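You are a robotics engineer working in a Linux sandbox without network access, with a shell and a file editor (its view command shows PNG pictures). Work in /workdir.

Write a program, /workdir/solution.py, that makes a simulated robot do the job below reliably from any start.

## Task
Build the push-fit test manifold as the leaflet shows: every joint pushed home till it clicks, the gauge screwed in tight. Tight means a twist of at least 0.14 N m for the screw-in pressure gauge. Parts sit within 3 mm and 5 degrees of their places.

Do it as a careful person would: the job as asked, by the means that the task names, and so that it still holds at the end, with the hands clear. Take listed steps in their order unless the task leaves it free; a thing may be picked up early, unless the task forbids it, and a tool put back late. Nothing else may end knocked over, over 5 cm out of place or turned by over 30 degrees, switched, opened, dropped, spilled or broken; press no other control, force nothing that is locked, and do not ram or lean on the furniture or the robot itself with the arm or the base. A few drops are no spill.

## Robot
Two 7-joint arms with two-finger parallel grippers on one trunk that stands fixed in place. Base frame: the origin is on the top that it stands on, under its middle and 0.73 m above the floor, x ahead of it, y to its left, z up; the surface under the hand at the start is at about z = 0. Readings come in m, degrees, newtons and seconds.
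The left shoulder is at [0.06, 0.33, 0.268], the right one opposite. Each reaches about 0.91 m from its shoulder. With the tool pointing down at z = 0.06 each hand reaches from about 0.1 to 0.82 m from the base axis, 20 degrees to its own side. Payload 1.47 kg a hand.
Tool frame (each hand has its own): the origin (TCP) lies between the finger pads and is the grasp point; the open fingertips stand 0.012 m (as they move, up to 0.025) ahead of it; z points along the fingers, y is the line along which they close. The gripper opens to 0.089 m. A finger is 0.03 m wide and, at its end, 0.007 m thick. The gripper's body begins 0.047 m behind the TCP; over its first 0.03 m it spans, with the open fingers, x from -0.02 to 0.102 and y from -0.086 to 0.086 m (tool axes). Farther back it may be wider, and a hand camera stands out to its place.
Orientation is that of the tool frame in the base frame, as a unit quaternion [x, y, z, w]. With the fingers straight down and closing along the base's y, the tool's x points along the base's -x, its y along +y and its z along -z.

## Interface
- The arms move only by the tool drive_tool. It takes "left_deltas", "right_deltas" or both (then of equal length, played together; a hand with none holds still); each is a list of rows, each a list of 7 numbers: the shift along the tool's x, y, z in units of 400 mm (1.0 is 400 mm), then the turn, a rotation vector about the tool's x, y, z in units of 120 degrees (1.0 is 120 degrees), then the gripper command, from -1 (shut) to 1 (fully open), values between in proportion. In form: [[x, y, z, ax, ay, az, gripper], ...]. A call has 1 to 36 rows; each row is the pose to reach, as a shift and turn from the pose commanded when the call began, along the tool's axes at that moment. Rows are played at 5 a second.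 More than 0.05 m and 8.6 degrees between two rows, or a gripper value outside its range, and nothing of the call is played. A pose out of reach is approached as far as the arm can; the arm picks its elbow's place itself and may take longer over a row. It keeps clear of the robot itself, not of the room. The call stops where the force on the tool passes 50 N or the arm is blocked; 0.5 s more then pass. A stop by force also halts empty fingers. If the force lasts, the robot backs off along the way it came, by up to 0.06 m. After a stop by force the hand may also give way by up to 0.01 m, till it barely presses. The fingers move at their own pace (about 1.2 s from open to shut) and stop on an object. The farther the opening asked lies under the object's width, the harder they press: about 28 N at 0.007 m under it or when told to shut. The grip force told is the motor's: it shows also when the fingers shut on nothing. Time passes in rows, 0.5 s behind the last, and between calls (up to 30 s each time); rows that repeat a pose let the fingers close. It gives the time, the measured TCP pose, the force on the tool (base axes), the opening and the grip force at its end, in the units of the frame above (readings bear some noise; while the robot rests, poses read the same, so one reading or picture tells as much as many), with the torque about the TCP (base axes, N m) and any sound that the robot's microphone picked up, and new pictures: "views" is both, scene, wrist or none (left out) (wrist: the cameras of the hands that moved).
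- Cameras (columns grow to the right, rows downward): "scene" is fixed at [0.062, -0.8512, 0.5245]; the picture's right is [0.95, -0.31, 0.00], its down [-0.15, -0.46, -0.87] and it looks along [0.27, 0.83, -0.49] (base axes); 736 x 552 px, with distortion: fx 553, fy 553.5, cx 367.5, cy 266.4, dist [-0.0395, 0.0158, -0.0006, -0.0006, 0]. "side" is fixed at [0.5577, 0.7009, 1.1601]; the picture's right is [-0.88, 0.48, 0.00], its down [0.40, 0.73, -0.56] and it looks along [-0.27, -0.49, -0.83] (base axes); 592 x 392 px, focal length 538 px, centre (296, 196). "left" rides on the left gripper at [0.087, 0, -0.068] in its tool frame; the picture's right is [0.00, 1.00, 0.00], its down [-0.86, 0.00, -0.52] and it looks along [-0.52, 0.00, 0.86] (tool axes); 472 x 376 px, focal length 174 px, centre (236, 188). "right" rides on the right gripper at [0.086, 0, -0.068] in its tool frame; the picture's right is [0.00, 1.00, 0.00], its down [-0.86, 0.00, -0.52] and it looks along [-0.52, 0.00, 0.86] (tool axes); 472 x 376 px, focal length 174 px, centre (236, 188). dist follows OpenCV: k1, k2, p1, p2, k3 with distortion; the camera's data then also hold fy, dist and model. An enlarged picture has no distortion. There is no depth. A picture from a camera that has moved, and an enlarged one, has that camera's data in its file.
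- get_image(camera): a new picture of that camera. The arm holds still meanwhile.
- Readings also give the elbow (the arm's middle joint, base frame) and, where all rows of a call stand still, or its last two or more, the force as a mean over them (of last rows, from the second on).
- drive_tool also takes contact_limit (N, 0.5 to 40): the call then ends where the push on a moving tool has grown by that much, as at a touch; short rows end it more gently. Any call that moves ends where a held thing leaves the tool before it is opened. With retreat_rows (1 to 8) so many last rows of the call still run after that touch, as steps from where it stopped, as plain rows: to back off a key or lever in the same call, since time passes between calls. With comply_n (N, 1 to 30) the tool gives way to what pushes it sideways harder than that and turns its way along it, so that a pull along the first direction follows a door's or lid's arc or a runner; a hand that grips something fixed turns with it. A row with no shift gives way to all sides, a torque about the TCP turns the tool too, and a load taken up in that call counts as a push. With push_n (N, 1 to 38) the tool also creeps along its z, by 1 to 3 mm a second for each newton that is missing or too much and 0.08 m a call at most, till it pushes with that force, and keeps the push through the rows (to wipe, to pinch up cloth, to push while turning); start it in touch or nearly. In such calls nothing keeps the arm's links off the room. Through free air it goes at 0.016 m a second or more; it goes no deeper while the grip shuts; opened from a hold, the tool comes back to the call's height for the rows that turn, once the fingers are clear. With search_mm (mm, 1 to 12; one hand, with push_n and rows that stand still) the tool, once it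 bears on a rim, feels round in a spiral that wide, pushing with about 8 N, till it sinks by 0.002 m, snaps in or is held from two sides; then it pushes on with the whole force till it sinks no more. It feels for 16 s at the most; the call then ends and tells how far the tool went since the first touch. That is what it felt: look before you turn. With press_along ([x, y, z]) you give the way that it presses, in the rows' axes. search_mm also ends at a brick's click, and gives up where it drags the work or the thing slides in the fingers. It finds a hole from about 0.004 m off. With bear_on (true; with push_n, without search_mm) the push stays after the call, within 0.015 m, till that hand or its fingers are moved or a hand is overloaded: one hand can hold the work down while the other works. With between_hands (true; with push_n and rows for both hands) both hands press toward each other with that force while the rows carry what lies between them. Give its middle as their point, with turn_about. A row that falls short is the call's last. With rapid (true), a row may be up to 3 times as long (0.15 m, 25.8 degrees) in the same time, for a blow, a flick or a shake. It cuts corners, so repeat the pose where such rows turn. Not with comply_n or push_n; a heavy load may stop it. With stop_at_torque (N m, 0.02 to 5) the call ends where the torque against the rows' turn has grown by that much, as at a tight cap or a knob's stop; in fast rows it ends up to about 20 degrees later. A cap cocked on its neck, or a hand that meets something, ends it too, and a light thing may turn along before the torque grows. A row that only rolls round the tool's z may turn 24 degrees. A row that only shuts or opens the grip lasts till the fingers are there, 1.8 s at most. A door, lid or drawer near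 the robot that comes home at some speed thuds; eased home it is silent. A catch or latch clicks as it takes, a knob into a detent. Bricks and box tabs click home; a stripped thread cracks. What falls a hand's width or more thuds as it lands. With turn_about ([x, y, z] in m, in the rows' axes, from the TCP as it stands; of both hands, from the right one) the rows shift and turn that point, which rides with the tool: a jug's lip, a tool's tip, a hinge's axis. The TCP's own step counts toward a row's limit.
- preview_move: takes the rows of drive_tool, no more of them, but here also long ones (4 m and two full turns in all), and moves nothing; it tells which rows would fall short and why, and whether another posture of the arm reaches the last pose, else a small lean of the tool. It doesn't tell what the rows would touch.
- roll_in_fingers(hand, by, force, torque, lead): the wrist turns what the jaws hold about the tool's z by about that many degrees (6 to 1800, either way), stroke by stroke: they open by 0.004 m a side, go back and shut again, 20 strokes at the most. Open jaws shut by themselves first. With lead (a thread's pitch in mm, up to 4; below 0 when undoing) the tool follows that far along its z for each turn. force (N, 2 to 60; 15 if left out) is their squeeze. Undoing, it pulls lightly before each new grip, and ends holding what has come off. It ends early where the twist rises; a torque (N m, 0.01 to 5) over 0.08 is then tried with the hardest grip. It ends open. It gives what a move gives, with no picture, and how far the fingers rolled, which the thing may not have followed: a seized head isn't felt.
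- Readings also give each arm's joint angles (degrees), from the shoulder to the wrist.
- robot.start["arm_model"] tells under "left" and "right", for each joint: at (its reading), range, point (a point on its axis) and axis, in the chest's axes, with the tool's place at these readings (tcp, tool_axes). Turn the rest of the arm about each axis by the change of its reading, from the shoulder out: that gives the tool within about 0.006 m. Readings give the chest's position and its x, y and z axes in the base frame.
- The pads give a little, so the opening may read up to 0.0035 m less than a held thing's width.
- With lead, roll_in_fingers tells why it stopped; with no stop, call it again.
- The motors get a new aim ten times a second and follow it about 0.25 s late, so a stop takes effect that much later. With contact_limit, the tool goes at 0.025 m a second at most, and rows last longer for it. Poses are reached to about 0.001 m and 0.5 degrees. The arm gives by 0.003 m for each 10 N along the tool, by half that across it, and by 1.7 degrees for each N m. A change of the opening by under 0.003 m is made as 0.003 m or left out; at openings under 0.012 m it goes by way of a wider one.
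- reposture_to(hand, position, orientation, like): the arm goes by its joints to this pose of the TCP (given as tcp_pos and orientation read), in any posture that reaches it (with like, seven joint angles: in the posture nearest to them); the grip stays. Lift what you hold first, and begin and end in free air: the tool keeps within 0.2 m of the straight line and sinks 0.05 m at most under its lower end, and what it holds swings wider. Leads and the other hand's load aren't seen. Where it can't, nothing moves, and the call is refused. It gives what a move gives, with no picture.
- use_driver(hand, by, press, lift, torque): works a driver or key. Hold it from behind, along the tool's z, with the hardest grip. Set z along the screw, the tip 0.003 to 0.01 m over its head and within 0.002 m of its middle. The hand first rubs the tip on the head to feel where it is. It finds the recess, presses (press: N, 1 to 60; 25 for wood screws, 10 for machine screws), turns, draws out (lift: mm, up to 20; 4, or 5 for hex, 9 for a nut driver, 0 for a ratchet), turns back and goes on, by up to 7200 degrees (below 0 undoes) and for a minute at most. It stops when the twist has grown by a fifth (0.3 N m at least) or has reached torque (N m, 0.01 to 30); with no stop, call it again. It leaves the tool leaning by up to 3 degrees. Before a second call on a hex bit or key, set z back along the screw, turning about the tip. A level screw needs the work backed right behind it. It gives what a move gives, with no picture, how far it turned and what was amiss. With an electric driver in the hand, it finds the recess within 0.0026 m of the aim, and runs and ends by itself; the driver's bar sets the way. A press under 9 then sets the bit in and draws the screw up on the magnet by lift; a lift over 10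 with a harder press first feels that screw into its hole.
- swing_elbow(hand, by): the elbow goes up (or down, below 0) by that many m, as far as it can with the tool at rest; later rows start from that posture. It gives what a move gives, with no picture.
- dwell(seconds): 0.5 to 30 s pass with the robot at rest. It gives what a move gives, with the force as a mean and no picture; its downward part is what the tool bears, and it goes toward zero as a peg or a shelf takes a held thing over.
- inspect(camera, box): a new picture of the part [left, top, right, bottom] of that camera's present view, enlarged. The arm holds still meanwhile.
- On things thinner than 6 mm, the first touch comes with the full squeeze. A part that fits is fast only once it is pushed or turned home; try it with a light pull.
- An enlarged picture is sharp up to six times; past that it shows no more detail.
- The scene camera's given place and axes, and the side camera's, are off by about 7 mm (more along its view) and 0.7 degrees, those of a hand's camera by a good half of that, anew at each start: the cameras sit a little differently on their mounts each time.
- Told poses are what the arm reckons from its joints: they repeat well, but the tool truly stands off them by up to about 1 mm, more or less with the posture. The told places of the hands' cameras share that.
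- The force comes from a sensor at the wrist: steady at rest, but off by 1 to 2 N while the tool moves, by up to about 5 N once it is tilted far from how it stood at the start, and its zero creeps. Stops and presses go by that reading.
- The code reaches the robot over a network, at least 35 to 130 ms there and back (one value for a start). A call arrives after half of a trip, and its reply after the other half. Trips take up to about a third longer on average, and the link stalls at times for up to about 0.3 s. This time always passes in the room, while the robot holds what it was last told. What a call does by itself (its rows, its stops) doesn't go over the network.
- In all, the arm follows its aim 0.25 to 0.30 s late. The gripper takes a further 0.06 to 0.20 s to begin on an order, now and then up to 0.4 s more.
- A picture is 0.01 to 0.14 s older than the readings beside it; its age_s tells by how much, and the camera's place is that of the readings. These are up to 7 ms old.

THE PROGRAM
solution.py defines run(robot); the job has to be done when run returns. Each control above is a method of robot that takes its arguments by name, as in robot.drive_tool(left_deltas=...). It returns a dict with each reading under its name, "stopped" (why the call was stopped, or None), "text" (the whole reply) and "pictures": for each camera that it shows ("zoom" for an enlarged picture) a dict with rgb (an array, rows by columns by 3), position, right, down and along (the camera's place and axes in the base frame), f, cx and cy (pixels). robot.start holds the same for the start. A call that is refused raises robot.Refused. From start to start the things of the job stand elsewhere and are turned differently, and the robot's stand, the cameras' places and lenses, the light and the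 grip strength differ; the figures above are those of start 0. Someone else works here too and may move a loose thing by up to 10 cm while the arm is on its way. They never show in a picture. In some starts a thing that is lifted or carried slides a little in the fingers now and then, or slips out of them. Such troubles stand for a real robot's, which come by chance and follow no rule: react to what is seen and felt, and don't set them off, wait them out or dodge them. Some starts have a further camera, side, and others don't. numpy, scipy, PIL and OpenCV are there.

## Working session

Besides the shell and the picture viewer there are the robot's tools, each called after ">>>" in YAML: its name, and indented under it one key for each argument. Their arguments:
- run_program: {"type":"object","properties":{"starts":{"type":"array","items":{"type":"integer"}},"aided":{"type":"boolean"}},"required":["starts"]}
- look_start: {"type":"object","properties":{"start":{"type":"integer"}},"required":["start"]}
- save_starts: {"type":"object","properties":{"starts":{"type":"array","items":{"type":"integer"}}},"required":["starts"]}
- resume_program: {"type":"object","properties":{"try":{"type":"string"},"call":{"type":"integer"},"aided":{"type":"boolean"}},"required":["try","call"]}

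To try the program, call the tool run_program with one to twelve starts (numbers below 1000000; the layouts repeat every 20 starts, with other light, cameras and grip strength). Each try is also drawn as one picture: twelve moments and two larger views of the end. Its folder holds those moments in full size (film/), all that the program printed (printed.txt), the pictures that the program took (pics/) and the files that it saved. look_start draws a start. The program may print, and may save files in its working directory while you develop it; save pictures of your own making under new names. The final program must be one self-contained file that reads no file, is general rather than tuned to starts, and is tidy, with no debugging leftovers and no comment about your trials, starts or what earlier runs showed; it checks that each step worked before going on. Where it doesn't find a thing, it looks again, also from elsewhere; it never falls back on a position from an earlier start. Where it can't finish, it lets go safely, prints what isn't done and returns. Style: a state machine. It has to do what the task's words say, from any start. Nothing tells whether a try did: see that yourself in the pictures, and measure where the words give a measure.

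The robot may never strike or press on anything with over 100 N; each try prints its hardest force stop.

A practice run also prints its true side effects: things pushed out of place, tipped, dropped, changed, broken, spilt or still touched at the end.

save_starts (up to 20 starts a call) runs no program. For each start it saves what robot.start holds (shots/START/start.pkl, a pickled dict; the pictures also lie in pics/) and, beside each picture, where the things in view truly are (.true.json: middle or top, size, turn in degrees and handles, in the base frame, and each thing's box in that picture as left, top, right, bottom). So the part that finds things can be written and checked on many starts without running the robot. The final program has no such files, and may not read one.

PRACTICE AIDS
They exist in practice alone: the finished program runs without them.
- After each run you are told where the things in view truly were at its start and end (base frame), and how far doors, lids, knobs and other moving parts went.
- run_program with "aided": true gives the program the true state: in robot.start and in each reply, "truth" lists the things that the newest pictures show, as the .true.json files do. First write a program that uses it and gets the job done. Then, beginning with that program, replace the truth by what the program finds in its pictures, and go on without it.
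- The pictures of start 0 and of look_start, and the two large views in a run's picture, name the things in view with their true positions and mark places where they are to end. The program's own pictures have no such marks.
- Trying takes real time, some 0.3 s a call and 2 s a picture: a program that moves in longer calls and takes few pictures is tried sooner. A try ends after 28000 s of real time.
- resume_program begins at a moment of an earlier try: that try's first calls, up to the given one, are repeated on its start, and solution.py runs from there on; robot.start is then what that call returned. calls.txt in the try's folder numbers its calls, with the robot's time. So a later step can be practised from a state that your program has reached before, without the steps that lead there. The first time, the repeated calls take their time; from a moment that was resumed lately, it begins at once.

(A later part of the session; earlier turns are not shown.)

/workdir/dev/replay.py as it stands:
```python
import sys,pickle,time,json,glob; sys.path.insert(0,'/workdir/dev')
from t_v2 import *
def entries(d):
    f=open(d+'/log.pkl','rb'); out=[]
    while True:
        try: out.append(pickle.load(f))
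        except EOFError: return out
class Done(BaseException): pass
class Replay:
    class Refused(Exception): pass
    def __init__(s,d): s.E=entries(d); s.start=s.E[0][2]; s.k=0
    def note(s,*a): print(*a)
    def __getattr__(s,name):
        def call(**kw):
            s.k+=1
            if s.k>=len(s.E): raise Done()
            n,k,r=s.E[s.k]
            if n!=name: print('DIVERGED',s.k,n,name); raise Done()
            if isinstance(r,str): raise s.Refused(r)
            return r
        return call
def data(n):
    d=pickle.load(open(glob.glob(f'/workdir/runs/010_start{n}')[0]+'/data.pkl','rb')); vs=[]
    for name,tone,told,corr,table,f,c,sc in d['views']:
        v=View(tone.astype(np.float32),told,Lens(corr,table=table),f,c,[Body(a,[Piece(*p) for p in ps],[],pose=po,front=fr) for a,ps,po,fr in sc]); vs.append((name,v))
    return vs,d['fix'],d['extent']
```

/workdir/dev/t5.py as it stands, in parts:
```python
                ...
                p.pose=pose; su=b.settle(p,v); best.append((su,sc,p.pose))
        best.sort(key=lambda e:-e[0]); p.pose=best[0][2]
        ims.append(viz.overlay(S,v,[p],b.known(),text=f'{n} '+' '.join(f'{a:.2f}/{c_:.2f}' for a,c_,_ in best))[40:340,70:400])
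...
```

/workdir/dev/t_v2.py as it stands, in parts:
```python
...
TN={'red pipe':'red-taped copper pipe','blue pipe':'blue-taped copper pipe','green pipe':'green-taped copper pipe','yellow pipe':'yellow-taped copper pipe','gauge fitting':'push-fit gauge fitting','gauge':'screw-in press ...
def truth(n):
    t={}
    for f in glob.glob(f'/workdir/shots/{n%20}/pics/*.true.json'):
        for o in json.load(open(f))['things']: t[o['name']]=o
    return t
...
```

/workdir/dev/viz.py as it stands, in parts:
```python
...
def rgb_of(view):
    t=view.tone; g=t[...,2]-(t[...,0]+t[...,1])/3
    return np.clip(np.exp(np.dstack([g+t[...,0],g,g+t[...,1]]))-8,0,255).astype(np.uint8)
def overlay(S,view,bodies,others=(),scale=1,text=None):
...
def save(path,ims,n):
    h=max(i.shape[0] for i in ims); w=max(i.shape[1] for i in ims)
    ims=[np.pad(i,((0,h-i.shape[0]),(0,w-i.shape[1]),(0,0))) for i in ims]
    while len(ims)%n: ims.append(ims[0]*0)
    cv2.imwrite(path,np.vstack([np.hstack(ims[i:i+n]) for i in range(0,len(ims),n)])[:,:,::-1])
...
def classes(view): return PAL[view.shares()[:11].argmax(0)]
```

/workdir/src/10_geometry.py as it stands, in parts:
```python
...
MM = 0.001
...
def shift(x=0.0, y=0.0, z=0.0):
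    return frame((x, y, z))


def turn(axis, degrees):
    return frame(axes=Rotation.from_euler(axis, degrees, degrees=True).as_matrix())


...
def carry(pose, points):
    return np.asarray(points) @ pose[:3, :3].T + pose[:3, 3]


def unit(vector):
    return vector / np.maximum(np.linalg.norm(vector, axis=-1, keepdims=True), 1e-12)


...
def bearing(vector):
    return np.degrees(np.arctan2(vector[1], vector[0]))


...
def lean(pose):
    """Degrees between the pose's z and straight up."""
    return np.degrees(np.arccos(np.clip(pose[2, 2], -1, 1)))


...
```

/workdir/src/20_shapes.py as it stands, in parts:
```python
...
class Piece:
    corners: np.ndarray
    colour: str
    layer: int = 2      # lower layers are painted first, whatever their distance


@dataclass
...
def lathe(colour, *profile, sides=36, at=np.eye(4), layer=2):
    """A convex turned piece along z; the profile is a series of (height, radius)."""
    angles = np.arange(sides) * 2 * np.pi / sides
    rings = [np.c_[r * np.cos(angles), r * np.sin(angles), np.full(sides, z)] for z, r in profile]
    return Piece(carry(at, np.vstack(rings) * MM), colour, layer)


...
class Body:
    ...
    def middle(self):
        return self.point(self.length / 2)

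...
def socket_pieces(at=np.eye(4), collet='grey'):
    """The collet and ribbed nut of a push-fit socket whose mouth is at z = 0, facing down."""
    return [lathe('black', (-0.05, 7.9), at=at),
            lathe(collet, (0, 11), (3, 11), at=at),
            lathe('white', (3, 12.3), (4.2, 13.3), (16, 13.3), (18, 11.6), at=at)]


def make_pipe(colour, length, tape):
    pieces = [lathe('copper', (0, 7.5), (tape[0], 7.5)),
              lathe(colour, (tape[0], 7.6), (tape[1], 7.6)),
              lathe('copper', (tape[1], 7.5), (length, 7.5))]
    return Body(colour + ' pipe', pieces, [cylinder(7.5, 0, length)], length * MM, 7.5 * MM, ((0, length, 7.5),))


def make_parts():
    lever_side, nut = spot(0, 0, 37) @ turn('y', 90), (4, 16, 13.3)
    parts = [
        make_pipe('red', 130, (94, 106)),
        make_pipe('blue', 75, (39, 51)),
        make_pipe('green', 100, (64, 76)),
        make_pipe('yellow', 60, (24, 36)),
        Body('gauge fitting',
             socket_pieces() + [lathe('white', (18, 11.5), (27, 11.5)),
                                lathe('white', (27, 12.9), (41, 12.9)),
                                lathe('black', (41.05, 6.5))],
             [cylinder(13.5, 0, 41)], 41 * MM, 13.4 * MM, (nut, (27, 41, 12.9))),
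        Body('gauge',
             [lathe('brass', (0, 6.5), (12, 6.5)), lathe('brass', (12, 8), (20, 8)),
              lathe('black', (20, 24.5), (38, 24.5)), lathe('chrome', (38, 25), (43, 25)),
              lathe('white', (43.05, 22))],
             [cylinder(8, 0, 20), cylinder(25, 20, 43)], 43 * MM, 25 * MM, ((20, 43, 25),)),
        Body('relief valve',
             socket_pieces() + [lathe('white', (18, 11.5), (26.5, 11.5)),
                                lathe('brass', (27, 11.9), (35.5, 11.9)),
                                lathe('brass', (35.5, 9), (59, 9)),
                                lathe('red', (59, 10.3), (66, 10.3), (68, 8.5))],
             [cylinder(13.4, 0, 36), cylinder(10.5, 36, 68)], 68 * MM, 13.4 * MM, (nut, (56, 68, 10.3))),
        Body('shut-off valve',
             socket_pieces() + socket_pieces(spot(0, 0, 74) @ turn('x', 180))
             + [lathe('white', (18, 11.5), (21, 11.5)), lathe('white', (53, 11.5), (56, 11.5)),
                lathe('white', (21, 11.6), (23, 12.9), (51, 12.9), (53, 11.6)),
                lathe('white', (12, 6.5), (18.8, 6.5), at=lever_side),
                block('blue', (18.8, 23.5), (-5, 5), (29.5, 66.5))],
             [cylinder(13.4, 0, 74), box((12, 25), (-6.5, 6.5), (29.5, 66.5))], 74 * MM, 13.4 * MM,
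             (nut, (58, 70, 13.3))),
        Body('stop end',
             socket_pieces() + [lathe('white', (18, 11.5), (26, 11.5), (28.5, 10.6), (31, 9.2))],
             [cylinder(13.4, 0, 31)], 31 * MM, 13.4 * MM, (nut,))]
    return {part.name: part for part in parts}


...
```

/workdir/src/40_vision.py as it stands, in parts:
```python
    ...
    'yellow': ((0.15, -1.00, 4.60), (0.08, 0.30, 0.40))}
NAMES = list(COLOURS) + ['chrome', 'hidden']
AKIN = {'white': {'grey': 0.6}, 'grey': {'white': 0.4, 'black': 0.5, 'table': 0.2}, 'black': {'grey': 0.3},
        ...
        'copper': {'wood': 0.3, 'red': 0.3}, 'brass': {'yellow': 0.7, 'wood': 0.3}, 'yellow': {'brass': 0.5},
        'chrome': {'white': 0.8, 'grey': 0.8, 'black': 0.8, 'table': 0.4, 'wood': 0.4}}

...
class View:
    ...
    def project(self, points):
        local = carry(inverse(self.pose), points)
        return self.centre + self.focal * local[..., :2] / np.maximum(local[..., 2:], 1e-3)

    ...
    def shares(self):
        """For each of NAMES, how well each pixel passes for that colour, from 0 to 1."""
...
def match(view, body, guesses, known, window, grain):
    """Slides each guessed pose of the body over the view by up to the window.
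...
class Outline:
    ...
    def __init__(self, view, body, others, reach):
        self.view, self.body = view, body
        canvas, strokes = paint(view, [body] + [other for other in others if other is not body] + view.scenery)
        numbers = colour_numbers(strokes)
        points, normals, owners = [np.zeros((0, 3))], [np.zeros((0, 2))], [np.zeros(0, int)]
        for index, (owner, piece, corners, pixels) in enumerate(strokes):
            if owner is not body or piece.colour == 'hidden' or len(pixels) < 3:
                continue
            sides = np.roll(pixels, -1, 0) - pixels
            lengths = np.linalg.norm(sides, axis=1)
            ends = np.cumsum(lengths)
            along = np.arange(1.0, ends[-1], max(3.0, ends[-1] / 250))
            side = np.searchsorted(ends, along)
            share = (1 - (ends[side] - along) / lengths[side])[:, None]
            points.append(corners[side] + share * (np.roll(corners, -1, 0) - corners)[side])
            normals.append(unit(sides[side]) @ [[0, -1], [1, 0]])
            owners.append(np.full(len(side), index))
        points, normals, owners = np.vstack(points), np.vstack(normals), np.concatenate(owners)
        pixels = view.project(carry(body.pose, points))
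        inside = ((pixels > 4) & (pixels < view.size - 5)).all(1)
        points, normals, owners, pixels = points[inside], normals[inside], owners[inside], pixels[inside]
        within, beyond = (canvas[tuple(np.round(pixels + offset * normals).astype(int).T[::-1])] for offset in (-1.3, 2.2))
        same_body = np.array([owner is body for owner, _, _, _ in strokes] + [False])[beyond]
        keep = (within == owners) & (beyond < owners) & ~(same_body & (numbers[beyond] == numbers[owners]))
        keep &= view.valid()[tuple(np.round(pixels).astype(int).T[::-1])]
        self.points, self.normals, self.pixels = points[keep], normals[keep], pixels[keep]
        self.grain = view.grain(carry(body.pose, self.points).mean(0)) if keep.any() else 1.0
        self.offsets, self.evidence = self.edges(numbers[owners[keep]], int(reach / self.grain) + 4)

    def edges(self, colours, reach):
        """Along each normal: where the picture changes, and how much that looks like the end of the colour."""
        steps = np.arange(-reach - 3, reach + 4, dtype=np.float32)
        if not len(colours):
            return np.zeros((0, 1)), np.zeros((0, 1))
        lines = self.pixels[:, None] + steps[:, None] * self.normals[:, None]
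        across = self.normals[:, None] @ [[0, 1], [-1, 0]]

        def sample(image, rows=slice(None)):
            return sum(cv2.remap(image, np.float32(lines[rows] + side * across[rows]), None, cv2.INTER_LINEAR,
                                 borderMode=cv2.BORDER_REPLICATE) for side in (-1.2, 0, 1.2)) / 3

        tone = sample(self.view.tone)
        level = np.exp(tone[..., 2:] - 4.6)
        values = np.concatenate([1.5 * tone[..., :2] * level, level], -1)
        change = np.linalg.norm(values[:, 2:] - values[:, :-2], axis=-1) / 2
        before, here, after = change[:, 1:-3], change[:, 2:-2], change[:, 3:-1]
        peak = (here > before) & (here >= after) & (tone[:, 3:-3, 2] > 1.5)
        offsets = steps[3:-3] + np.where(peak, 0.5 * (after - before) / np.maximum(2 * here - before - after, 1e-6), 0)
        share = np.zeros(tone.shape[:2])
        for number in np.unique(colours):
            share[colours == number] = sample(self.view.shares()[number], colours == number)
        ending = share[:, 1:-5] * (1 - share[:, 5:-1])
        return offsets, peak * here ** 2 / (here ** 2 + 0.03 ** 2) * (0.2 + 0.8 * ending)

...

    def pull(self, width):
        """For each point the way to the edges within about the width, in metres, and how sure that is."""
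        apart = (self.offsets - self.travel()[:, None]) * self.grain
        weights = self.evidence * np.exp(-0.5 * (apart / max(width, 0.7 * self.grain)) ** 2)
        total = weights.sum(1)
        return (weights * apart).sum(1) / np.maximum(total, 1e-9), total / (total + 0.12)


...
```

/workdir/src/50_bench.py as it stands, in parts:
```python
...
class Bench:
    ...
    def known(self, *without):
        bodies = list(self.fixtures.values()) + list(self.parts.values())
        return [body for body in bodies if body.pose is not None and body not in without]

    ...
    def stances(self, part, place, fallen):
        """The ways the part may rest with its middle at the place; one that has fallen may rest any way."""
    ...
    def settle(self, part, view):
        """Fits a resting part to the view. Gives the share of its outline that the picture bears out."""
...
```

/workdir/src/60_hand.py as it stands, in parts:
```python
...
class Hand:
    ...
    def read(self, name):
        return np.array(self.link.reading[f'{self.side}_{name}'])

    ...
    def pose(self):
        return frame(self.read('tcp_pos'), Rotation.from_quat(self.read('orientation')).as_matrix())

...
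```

View /workdir/view/a.png

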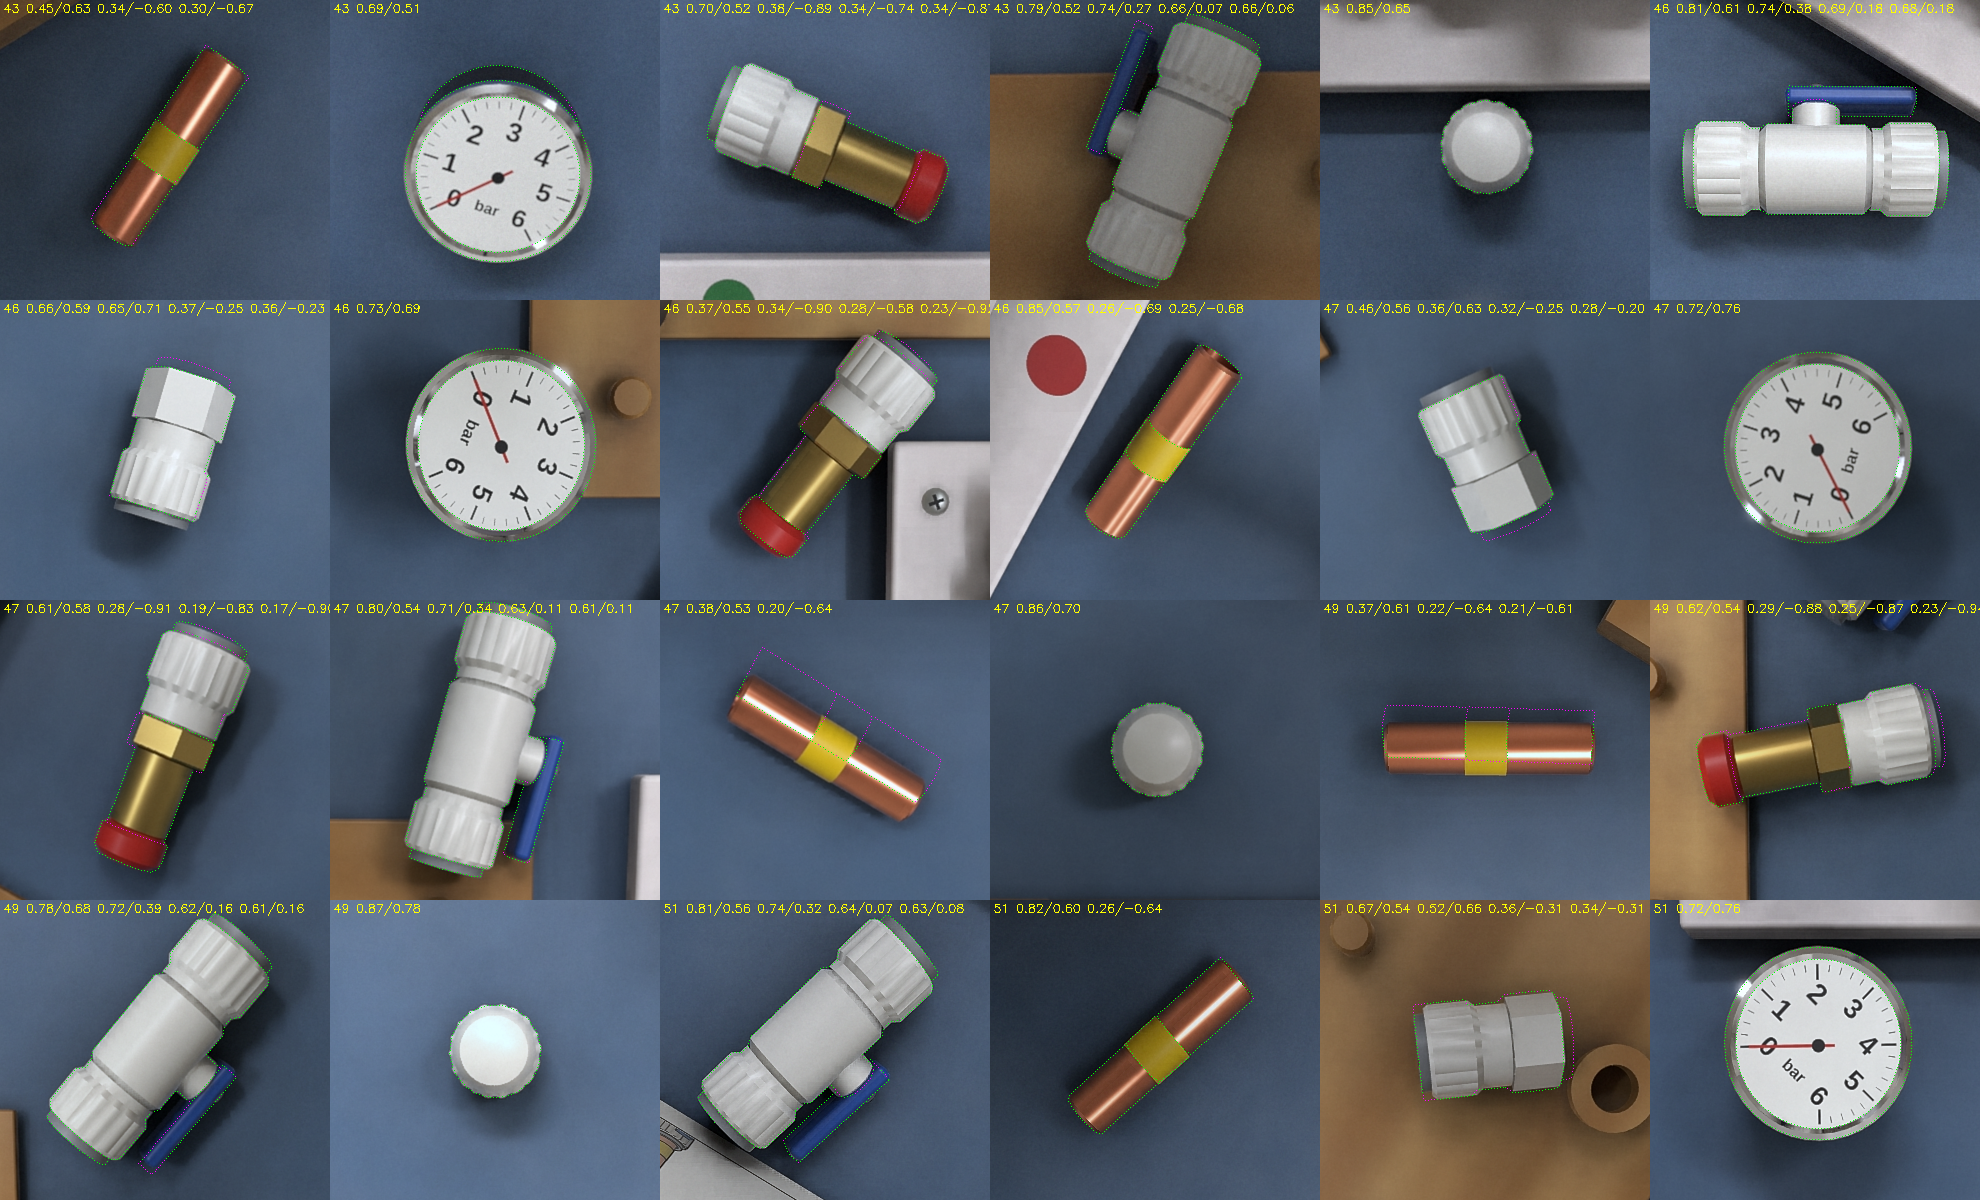

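View /workdir/view/b.png

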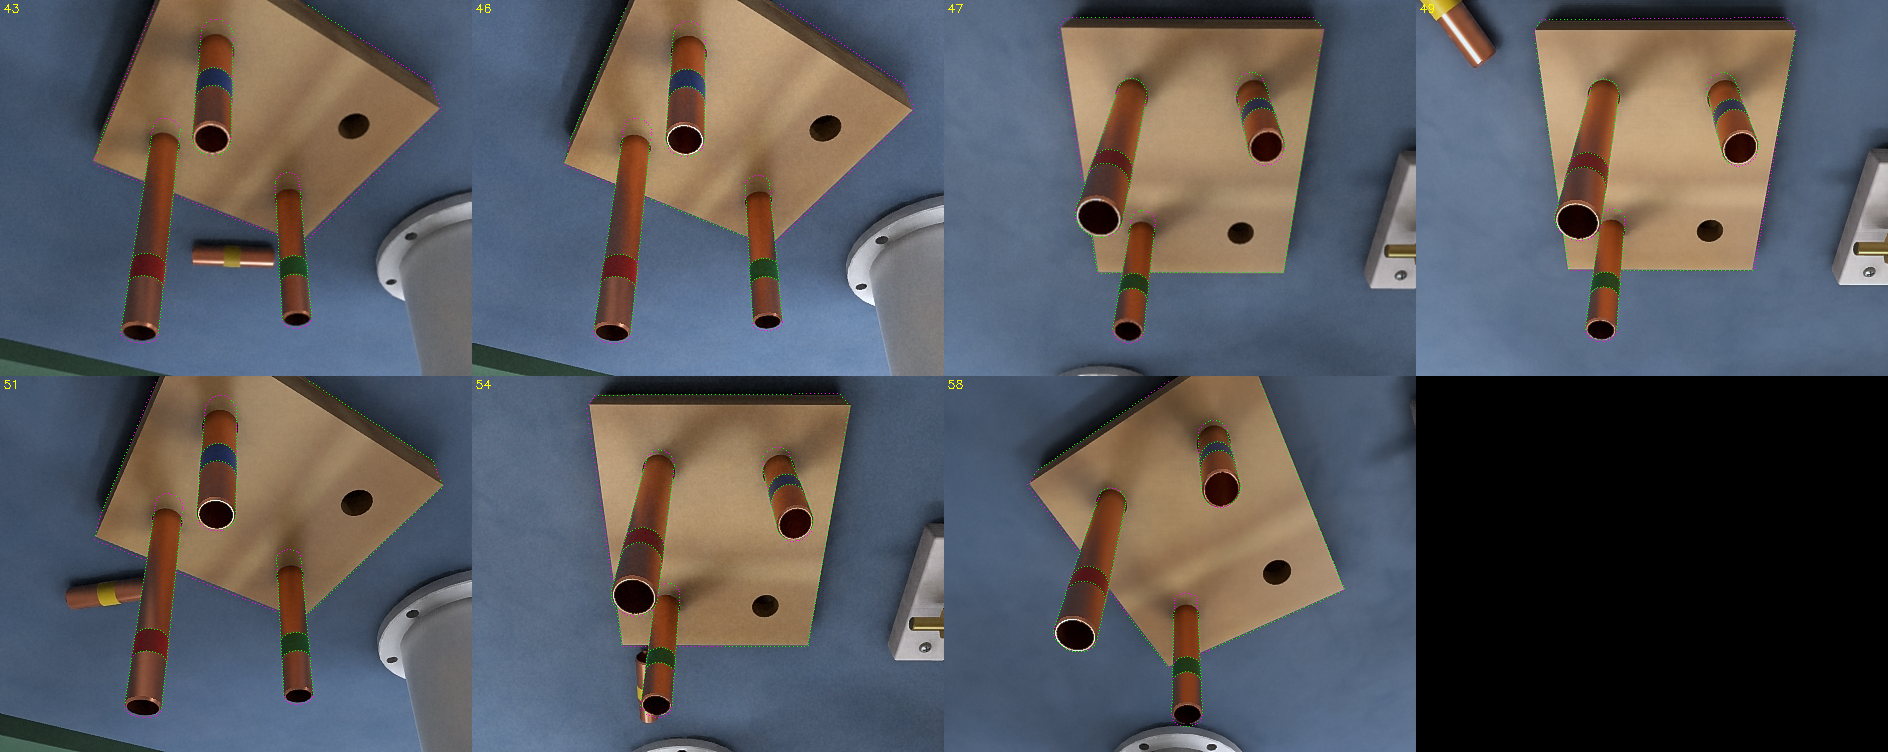

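```bash
cd /workdir && cat > dev/t6.py <<'EOF'
from replay import *
RN={v:k for k,v in TN.items()}
ims=[]
def rect(v,p,sc=9,L=None):
    L=L or p.length*1000
    ax=p.pose[:3,2]; eye=v.pose[:3,3]-p.middle(); side=unit(np.cross(ax,eye))
    zs=np.arange(-5*sc,(L+5)*sc)/sc; ys=np.arange(-17*sc,17*sc)/sc
    P=p.pose[:3,3]+zs[None,:,None]*MM*ax+ys[:,None,None]*MM*side
    im=cv2.remap(viz.rgb_of(v),v.project(P).astype(np.float32),None,cv2.INTER_CUBIC)
    im=np.clip(im*(230/np.percentile(im,99.5)),0,255).astype(np.uint8)
    for z in range(0,int(L)+1):
        x=int((z+5)*sc); l=12 if z%5==0 else 5
        im[:l,x]=(255,255,0); im[-l:,x]=(255,255,0)
    for y in range(-16,17):
        r=int((y+17)*sc); l=12 if y%5==0 else 5
        im[r,:l]=(255,255,0); im[r,-l:]=(255,255,0)
    for piece in p.pieces:
        q=carry(p.pose,piece.corners); px=v.project(q); h=cv2.convexHull(px.astype(np.float32))[:,0]
        nrm=np.cross(ax,side); pts=[]
        for u in h:
            ray=v.pose[:3,:3]@np.r_[(u-v.centre)/v.focal,1]; t=((p.pose[:3,3]-v.pose[:3,3])@nrm)/(ray@nrm); w=v.pose[:3,3]+t*ray-p.pose[:3,3]
            pts.append([(w@ax/MM+5)*sc,(w@side/MM+17)*sc])
        cv2.polylines(im,[np.int32(np.round(pts))],True,(0,255,0),1)
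    return im
if __name__=='__main__':
  for n in (43,46,47,49,51,54,58):
    vs,fix,ext=data(n); T=truth(n); b=Bench(); b.extent=ext
    M=np.array(T['red-taped copper pipe']['centre'][:2])-[.08,.335]
    for k,p in fix.items(): b.fixtures[k].pose=p
    b.fixtures['board'].pose=shift(*M+[.045,-.325]); b.fixtures['rack'].pose=shift(*M+[.04,.305])
    for k,v in vs[2:]:
        p=b.parts[RN[k]]; c=np.array(T[k]['centre'])
        if p.name!=sys.argv[1]: continue
        sc,p.pose=match(v,p,b.stances(p,c,False),b.known(p),.008,.0008)[0]
        su=b.settle(p,v); print(n,round(sc,2),round(su,2),np.round((p.middle()-c)*1000,1),T[k]['size'],round(90-lean(p.pose),1))
        ims.append(rect(v,p))
  viz.save('view/a.png',ims[:6],3 if p.length<.05 or 'fitting' in sys.argv[1] else 2)
EOF
time python dev/t6.py 'gauge fitting'
```

```text
46 0.71 0.65 [-0.3  0.1  1.6] [0.027, 0.027, 0.041] -4.9
47 0.63 0.36 [-0.7  0.6  0.9] [0.027, 0.027, 0.041] -7.1
51 0.66 0.52 [-0.7  1.1  3.6] [0.027, 0.027, 0.041] -3.1
54 0.66 0.46 [-0.9 -0.1  2.7] [0.027, 0.027, 0.041] -5.4
58 0.71 0.38 [4.2 0.8 1.5] [0.027, 0.027, 0.041] -8.2
real	0m2.919s
user	0m2.758s
sys	0m0.335s
```

View /workdir/view/a.png

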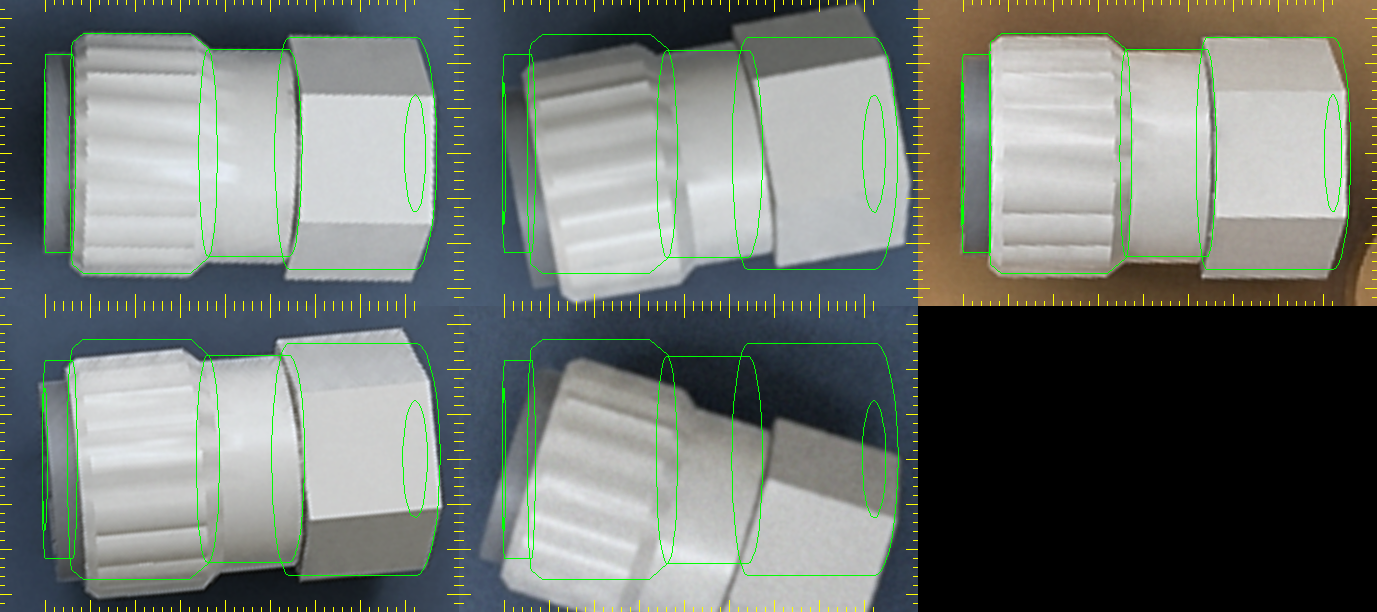

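```bash
cd /workdir && cat > dev/t7.py <<'EOF'
from replay import *
RN={v:k for k,v in TN.items()}
ims=[]
for n,name in ((58,'gauge fitting'),(47,'gauge fitting'),(47,'yellow pipe'),(49,'yellow pipe')):
    vs,fix,ext=data(n); T=truth(n); b=Bench(); b.extent=ext
    for k,p in fix.items(): b.fixtures[k].pose=p
    v=dict(vs[2:])[TN[name]]; p=b.parts[name]; c=np.array(T[TN[name]]['centre'])
    res=match(v,p,b.stances(p,c,False),b.known(p),.008,.0008)
    print(n,[(round(s,2),round(bearing(q[:3,2]))) for s,q in res[:6]])
    p.pose=res[0][1]; ims.append(viz.overlay(S,v,[p],b.known())[40:340,70:400])
    b.settle(p,v); print(bearing(p.pose[:3,2])); ims.append(viz.overlay(S,v,[p],b.known())[40:340,70:400]); ims.append(viz.classes(v)[40:340,70:400])
viz.save('view/a.png',ims,6)
EOF
time python dev/t7.py
```

```text
58 [(0.71, -90), (0.58, 90), (0.53, -100), (0.5, -80), (0.46, 100), (0.45, 80)]
-72.62421321822994
47 [(0.63, -100), (0.63, -90), (0.56, 90), (0.56, 80), (0.38, -110), (0.35, -80)]
-105.24597675594009
47 [(0.53, 60), (0.31, 50), (0.13, 70), (-0.17, 40), (-0.25, 80), (-0.44, 30)]
59.479968441226994
49 [(0.61, 30), (0.24, 20), (0.19, 40), (-0.18, 50), (-0.23, 10), (-0.49, 60)]
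27.657619510397634
real	0m1.959s
user	0m1.874s
sys	0m0.222s
```

View /workdir/view/a.png

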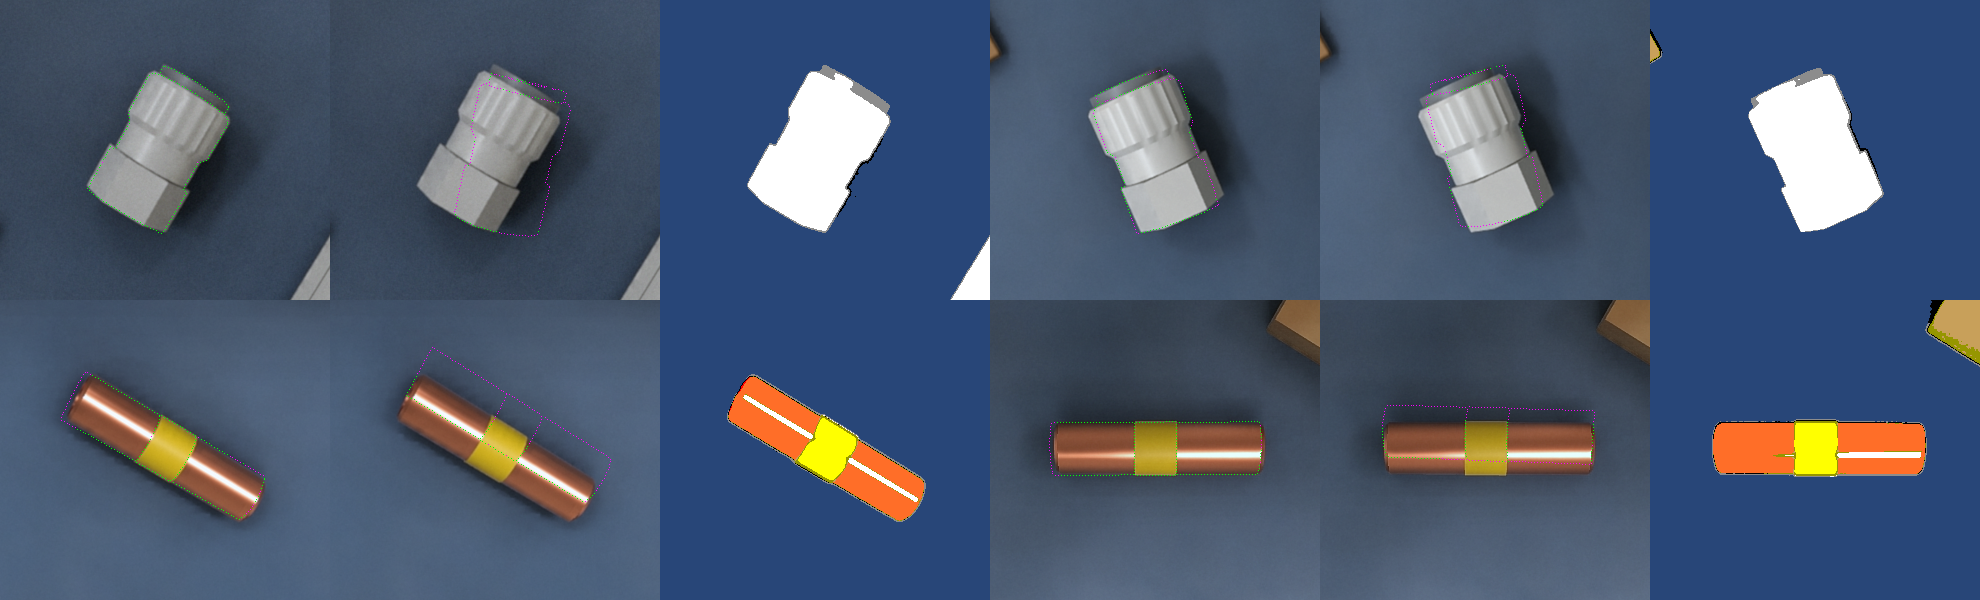

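```bash
cd /workdir && python - <<'EOF'
import re
def sub(f,a,b,c=1):
    s=open(f).read(); assert a in s,(f,a); open(f,'w').write(s.replace(a,b) if c==0 else s.replace(a,b,c))
open('dev/ed.py','w').write('''def sub(f,a,b,c=1):
    import glob
    f=glob.glob('/workdir/src/'+f+'*')[0] if f.isdigit() else f
    s=open(f).read(); assert a in s,(f,a); assert c==0 or s.count(a)==1,('many',f,a); open(f,'w').write(s.replace(a,b))
def between(f,a,b,new):
    import glob
    f=glob.glob('/workdir/src/'+f+'*')[0] if f.isdigit() else f
    s=open(f).read(); i=s.index(a); j=s.index(b,i+1) if b else len(s); open(f,'w').write(s[:i]+new+s[j:])
''')
EOF
cd dev && python - <<'EOF'
from ed import *
sub('20',"    layer: int = 2      # lower layers are painted first, whatever their distance\n","    layer: int = 2      # lower layers are painted first, whatever their distance\n    coaxial: bool = False\n")
sub('20',"    return Piece(carry(at, np.vstack(rings) * MM), colour, layer)\n","""    return Piece(carry(at, np.vstack(rings) * MM), colour, layer, sides > 6 and np.allclose(at[:2, 2:], 0))


def hexagon(colour, bottom, top, radius):
    return lathe(colour, (bottom, radius), (top, radius), sides=6, at=turn('z', 30))
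""")
sub('20',"lathe('white', (27, 12.9), (41, 12.9)),","hexagon('white', 27, 41, 13.5),")
sub('20',"lathe('brass', (27, 11.9), (35.5, 11.9)),","hexagon('brass', 27, 36, 12.5),")
sub('40',"""        self.points, self.normals, self.pixels = points[keep], normals[keep], pixels[keep]
""","""        self.points, self.normals, self.pixels, self.start = points[keep], normals[keep], pixels[keep], body.pose
        self.coaxial = np.array([piece.coaxial for _, piece, _, _ in strokes], bool)[owners[keep], None]
""")
sub('40',"""self.edges(numbers[owners[keep]], int(reach / self.grain) + 4)""","""self.edges(numbers[owners[keep]], numbers[beyond[keep]], reach)""")
between('40',"    def edges(self","        steps = np.arange(-reach",'''    def edges(self, colours, backgrounds, reach):
        """Along each normal: where the picture changes, and how much that looks like the change expected."""
        reach = int(reach / self.grain) + 4
''')
between('40',"        share = np.zeros(tone.shape[:2])","    def pull",'''        own, behind = np.zeros((2,) + tone.shape[:2])
        for share, numbers in ((own, colours), (behind, backgrounds)):
            for number in np.unique(numbers):
                share[numbers == number] = sample(self.view.shares()[number], numbers == number)
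        ending = own[:, 1:-5] * (1 - own[:, 5:-1]) * (0.4 + 0.6 * behind[:, 5:-1])
        return offsets, peak * here ** 2 / (here ** 2 + 0.03 ** 2) * (0.15 + 0.85 * ending)

    def travel(self):
        """How far each point has gone along its normal, in pixels, since the outline was taken."""
        pose = self.body.pose
        unrolled = pose @ turn('z', -bearing(self.start[:3, :2].T @ pose[:3, 0]))
        points = np.where(self.coaxial, carry(unrolled, self.points), carry(pose, self.points))
        return ((self.view.project(points) - self.pixels) * self.normals).sum(1)

''')
EOF
cd .. && python dev/t6.py 'gauge fitting' && cp view/a.png view/b.png && python dev/t6.py 'relief valve'
```

```text
46 0.71 0.86 [-0.4  0.5  1.7] [0.027, 0.027, 0.041] -4.3
47 0.63 0.84 [-1.3 -0.3  2.1] [0.027, 0.027, 0.041] -4.6
51 0.65 0.83 [-0.7  0.7  2. ] [0.027, 0.027, 0.041] -4.5
54 0.66 0.84 [-0.3 -0.1  1.3] [0.027, 0.027, 0.041] -4.1
58 0.7 0.84 [-2.1 -0.7  1.9] [0.027, 0.027, 0.041] -4.6
43 0.51 0.67 [0.7 0.1 0.7] [0.027, 0.027, 0.068] -0.3
46 0.55 0.65 [-1.   0.3  0.6] [0.027, 0.027, 0.068] 2.8
47 0.57 0.67 [-1.1 -1.1  0.8] [0.027, 0.027, 0.068] -0.7
49 0.53 0.69 [ 0.1 -0.2 -0. ] [0.027, 0.027, 0.068] 4.9
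51 0.5 0.72 [-0.7 -0.1  0.6] [0.027, 0.027, 0.068] 0.4
54 0.57 0.7 [ 0.3 -0.4  0.3] [0.027, 0.027, 0.068] 1.2
58 0.51 0.67 [-1.8 -0.8  1.3] [0.027, 0.027, 0.068] 0.1
```

View /workdir/view/b.png

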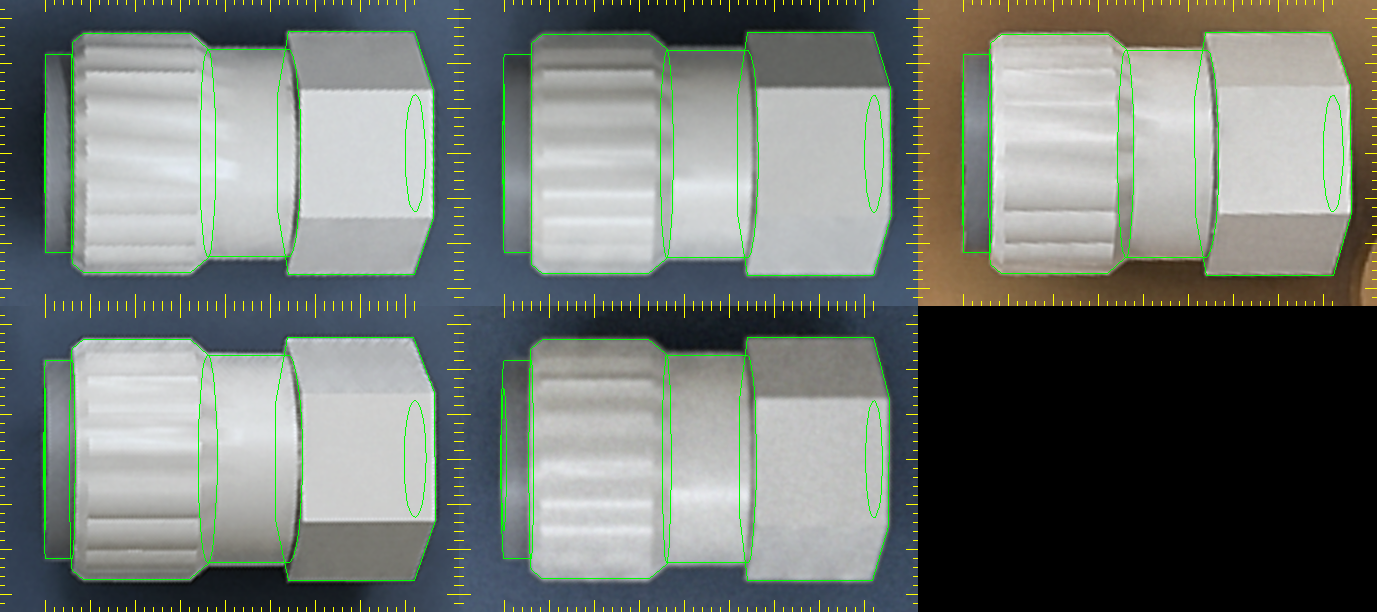

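View /workdir/view/a.png

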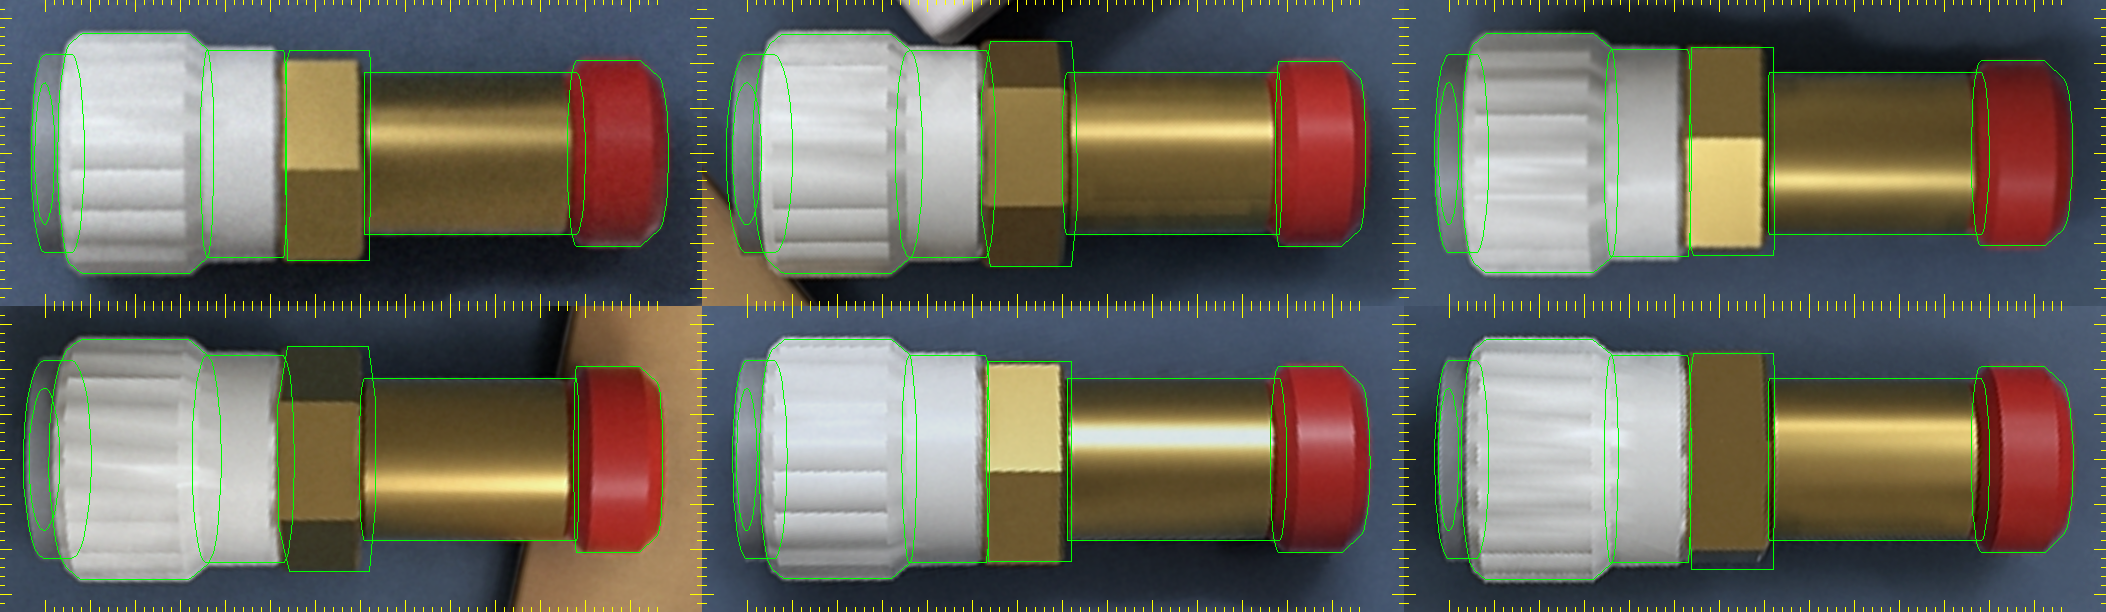

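```bash
cd /workdir/dev && python - <<'EOF'
from ed import *
sub('20',"""[lathe('white', (18, 11.5), (26.5, 11.5)),
                                hexagon('brass', 27, 36, 12.5),
                                lathe('brass', (35.5, 9), (59, 9)),
                                lathe('red', (59, 10.3), (66, 10.3), (68, 8.5))],""","""[lathe('white', (18, 11.7), (26, 11.7)),
                                lathe('brass', (26, 11.2), (35, 11.2)),
                                lathe('brass', (35, 9), (58, 9)),
                                lathe('red', (58, 9.5), (59, 10.4), (66, 10.4), (68, 8.5))],""")
sub('20',"(3, 12.3), (4.2, 13.3), (16, 13.3), (18, 11.6)","(3, 12.3), (4.2, 13.4), (16, 13.4), (18, 11.7)")
sub('20',"lathe('white', (18, 11.5), (27, 11.5))","lathe('white', (18, 11.7), (27, 11.7))")
sub('20',"hexagon('white', 27, 41, 13.5)","hexagon('white', 27, 41, 13.6)")
sub('20',"lathe('white', (18, 11.5), (21, 11.5)), lathe('white', (53, 11.5), (56, 11.5))","lathe('white', (18, 11.7), (21, 11.7)), lathe('white', (53, 11.7), (56, 11.7))")
sub('20',"lathe('white', (18, 11.5), (26, 11.5), (28.5","lathe('white', (18, 11.7), (26, 11.7), (28.5")
sub('20',"""              lathe('copper', (tape[1], 7.5), (length, 7.5))]""","""              lathe('copper', (tape[1], 7.5), (length, 7.5)),
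              lathe('bore', (length + 0.05, 6.7)), lathe('bore', (-0.05, 6.7))]""")
sub('40',"['chrome', 'hidden']","['chrome', 'bore', 'hidden']")
sub('40',"        'chrome': {","        'bore': {'black': 1.0, 'copper': 0.5, 'red': 0.8},\n        'chrome': {")
EOF
cd .. && python - <<'EOF'
s=open('dev/t5.py').read()
s=s.replace("best.sort(key=lambda e:-e[0])","best.sort(key=lambda e:-e[0]-e[1])")
open('dev/t5.py','w').write(s)
EOF
python dev/t5.py; python dev/t6.py 'shut-off valve'; cat > dev/t8.py <<'EOF'
from replay import *
import matplotlib; matplotlib.use('Agg')
EOF
python dev/t8.py 2>&1 | tail -1
```

```text
44
43 0.53 0.76 [2.5 4.2 2.9] [0.027, 0.037, 0.074] -0.2
46 0.62 0.78 [4.8 3.3 2.5] [0.027, 0.037, 0.074] -2.4
47 0.54 0.78 [-1.4 -5.6  0.9] [0.027, 0.037, 0.074] 2.9
49 0.68 0.76 [-3.   2.7  2.8] [0.027, 0.037, 0.074] 0.2
51 0.56 0.8 [-2.2 -4.7  2.3] [0.027, 0.037, 0.074] -1.1
54 0.61 0.8 [1.2 4.1 2.5] [0.027, 0.037, 0.074] -1.6
58 0.47 0.76 [-4.1  2.8  2.9] [0.027, 0.037, 0.074] 0.9
ModuleNotFoundError: No module named 'matplotlib'
```

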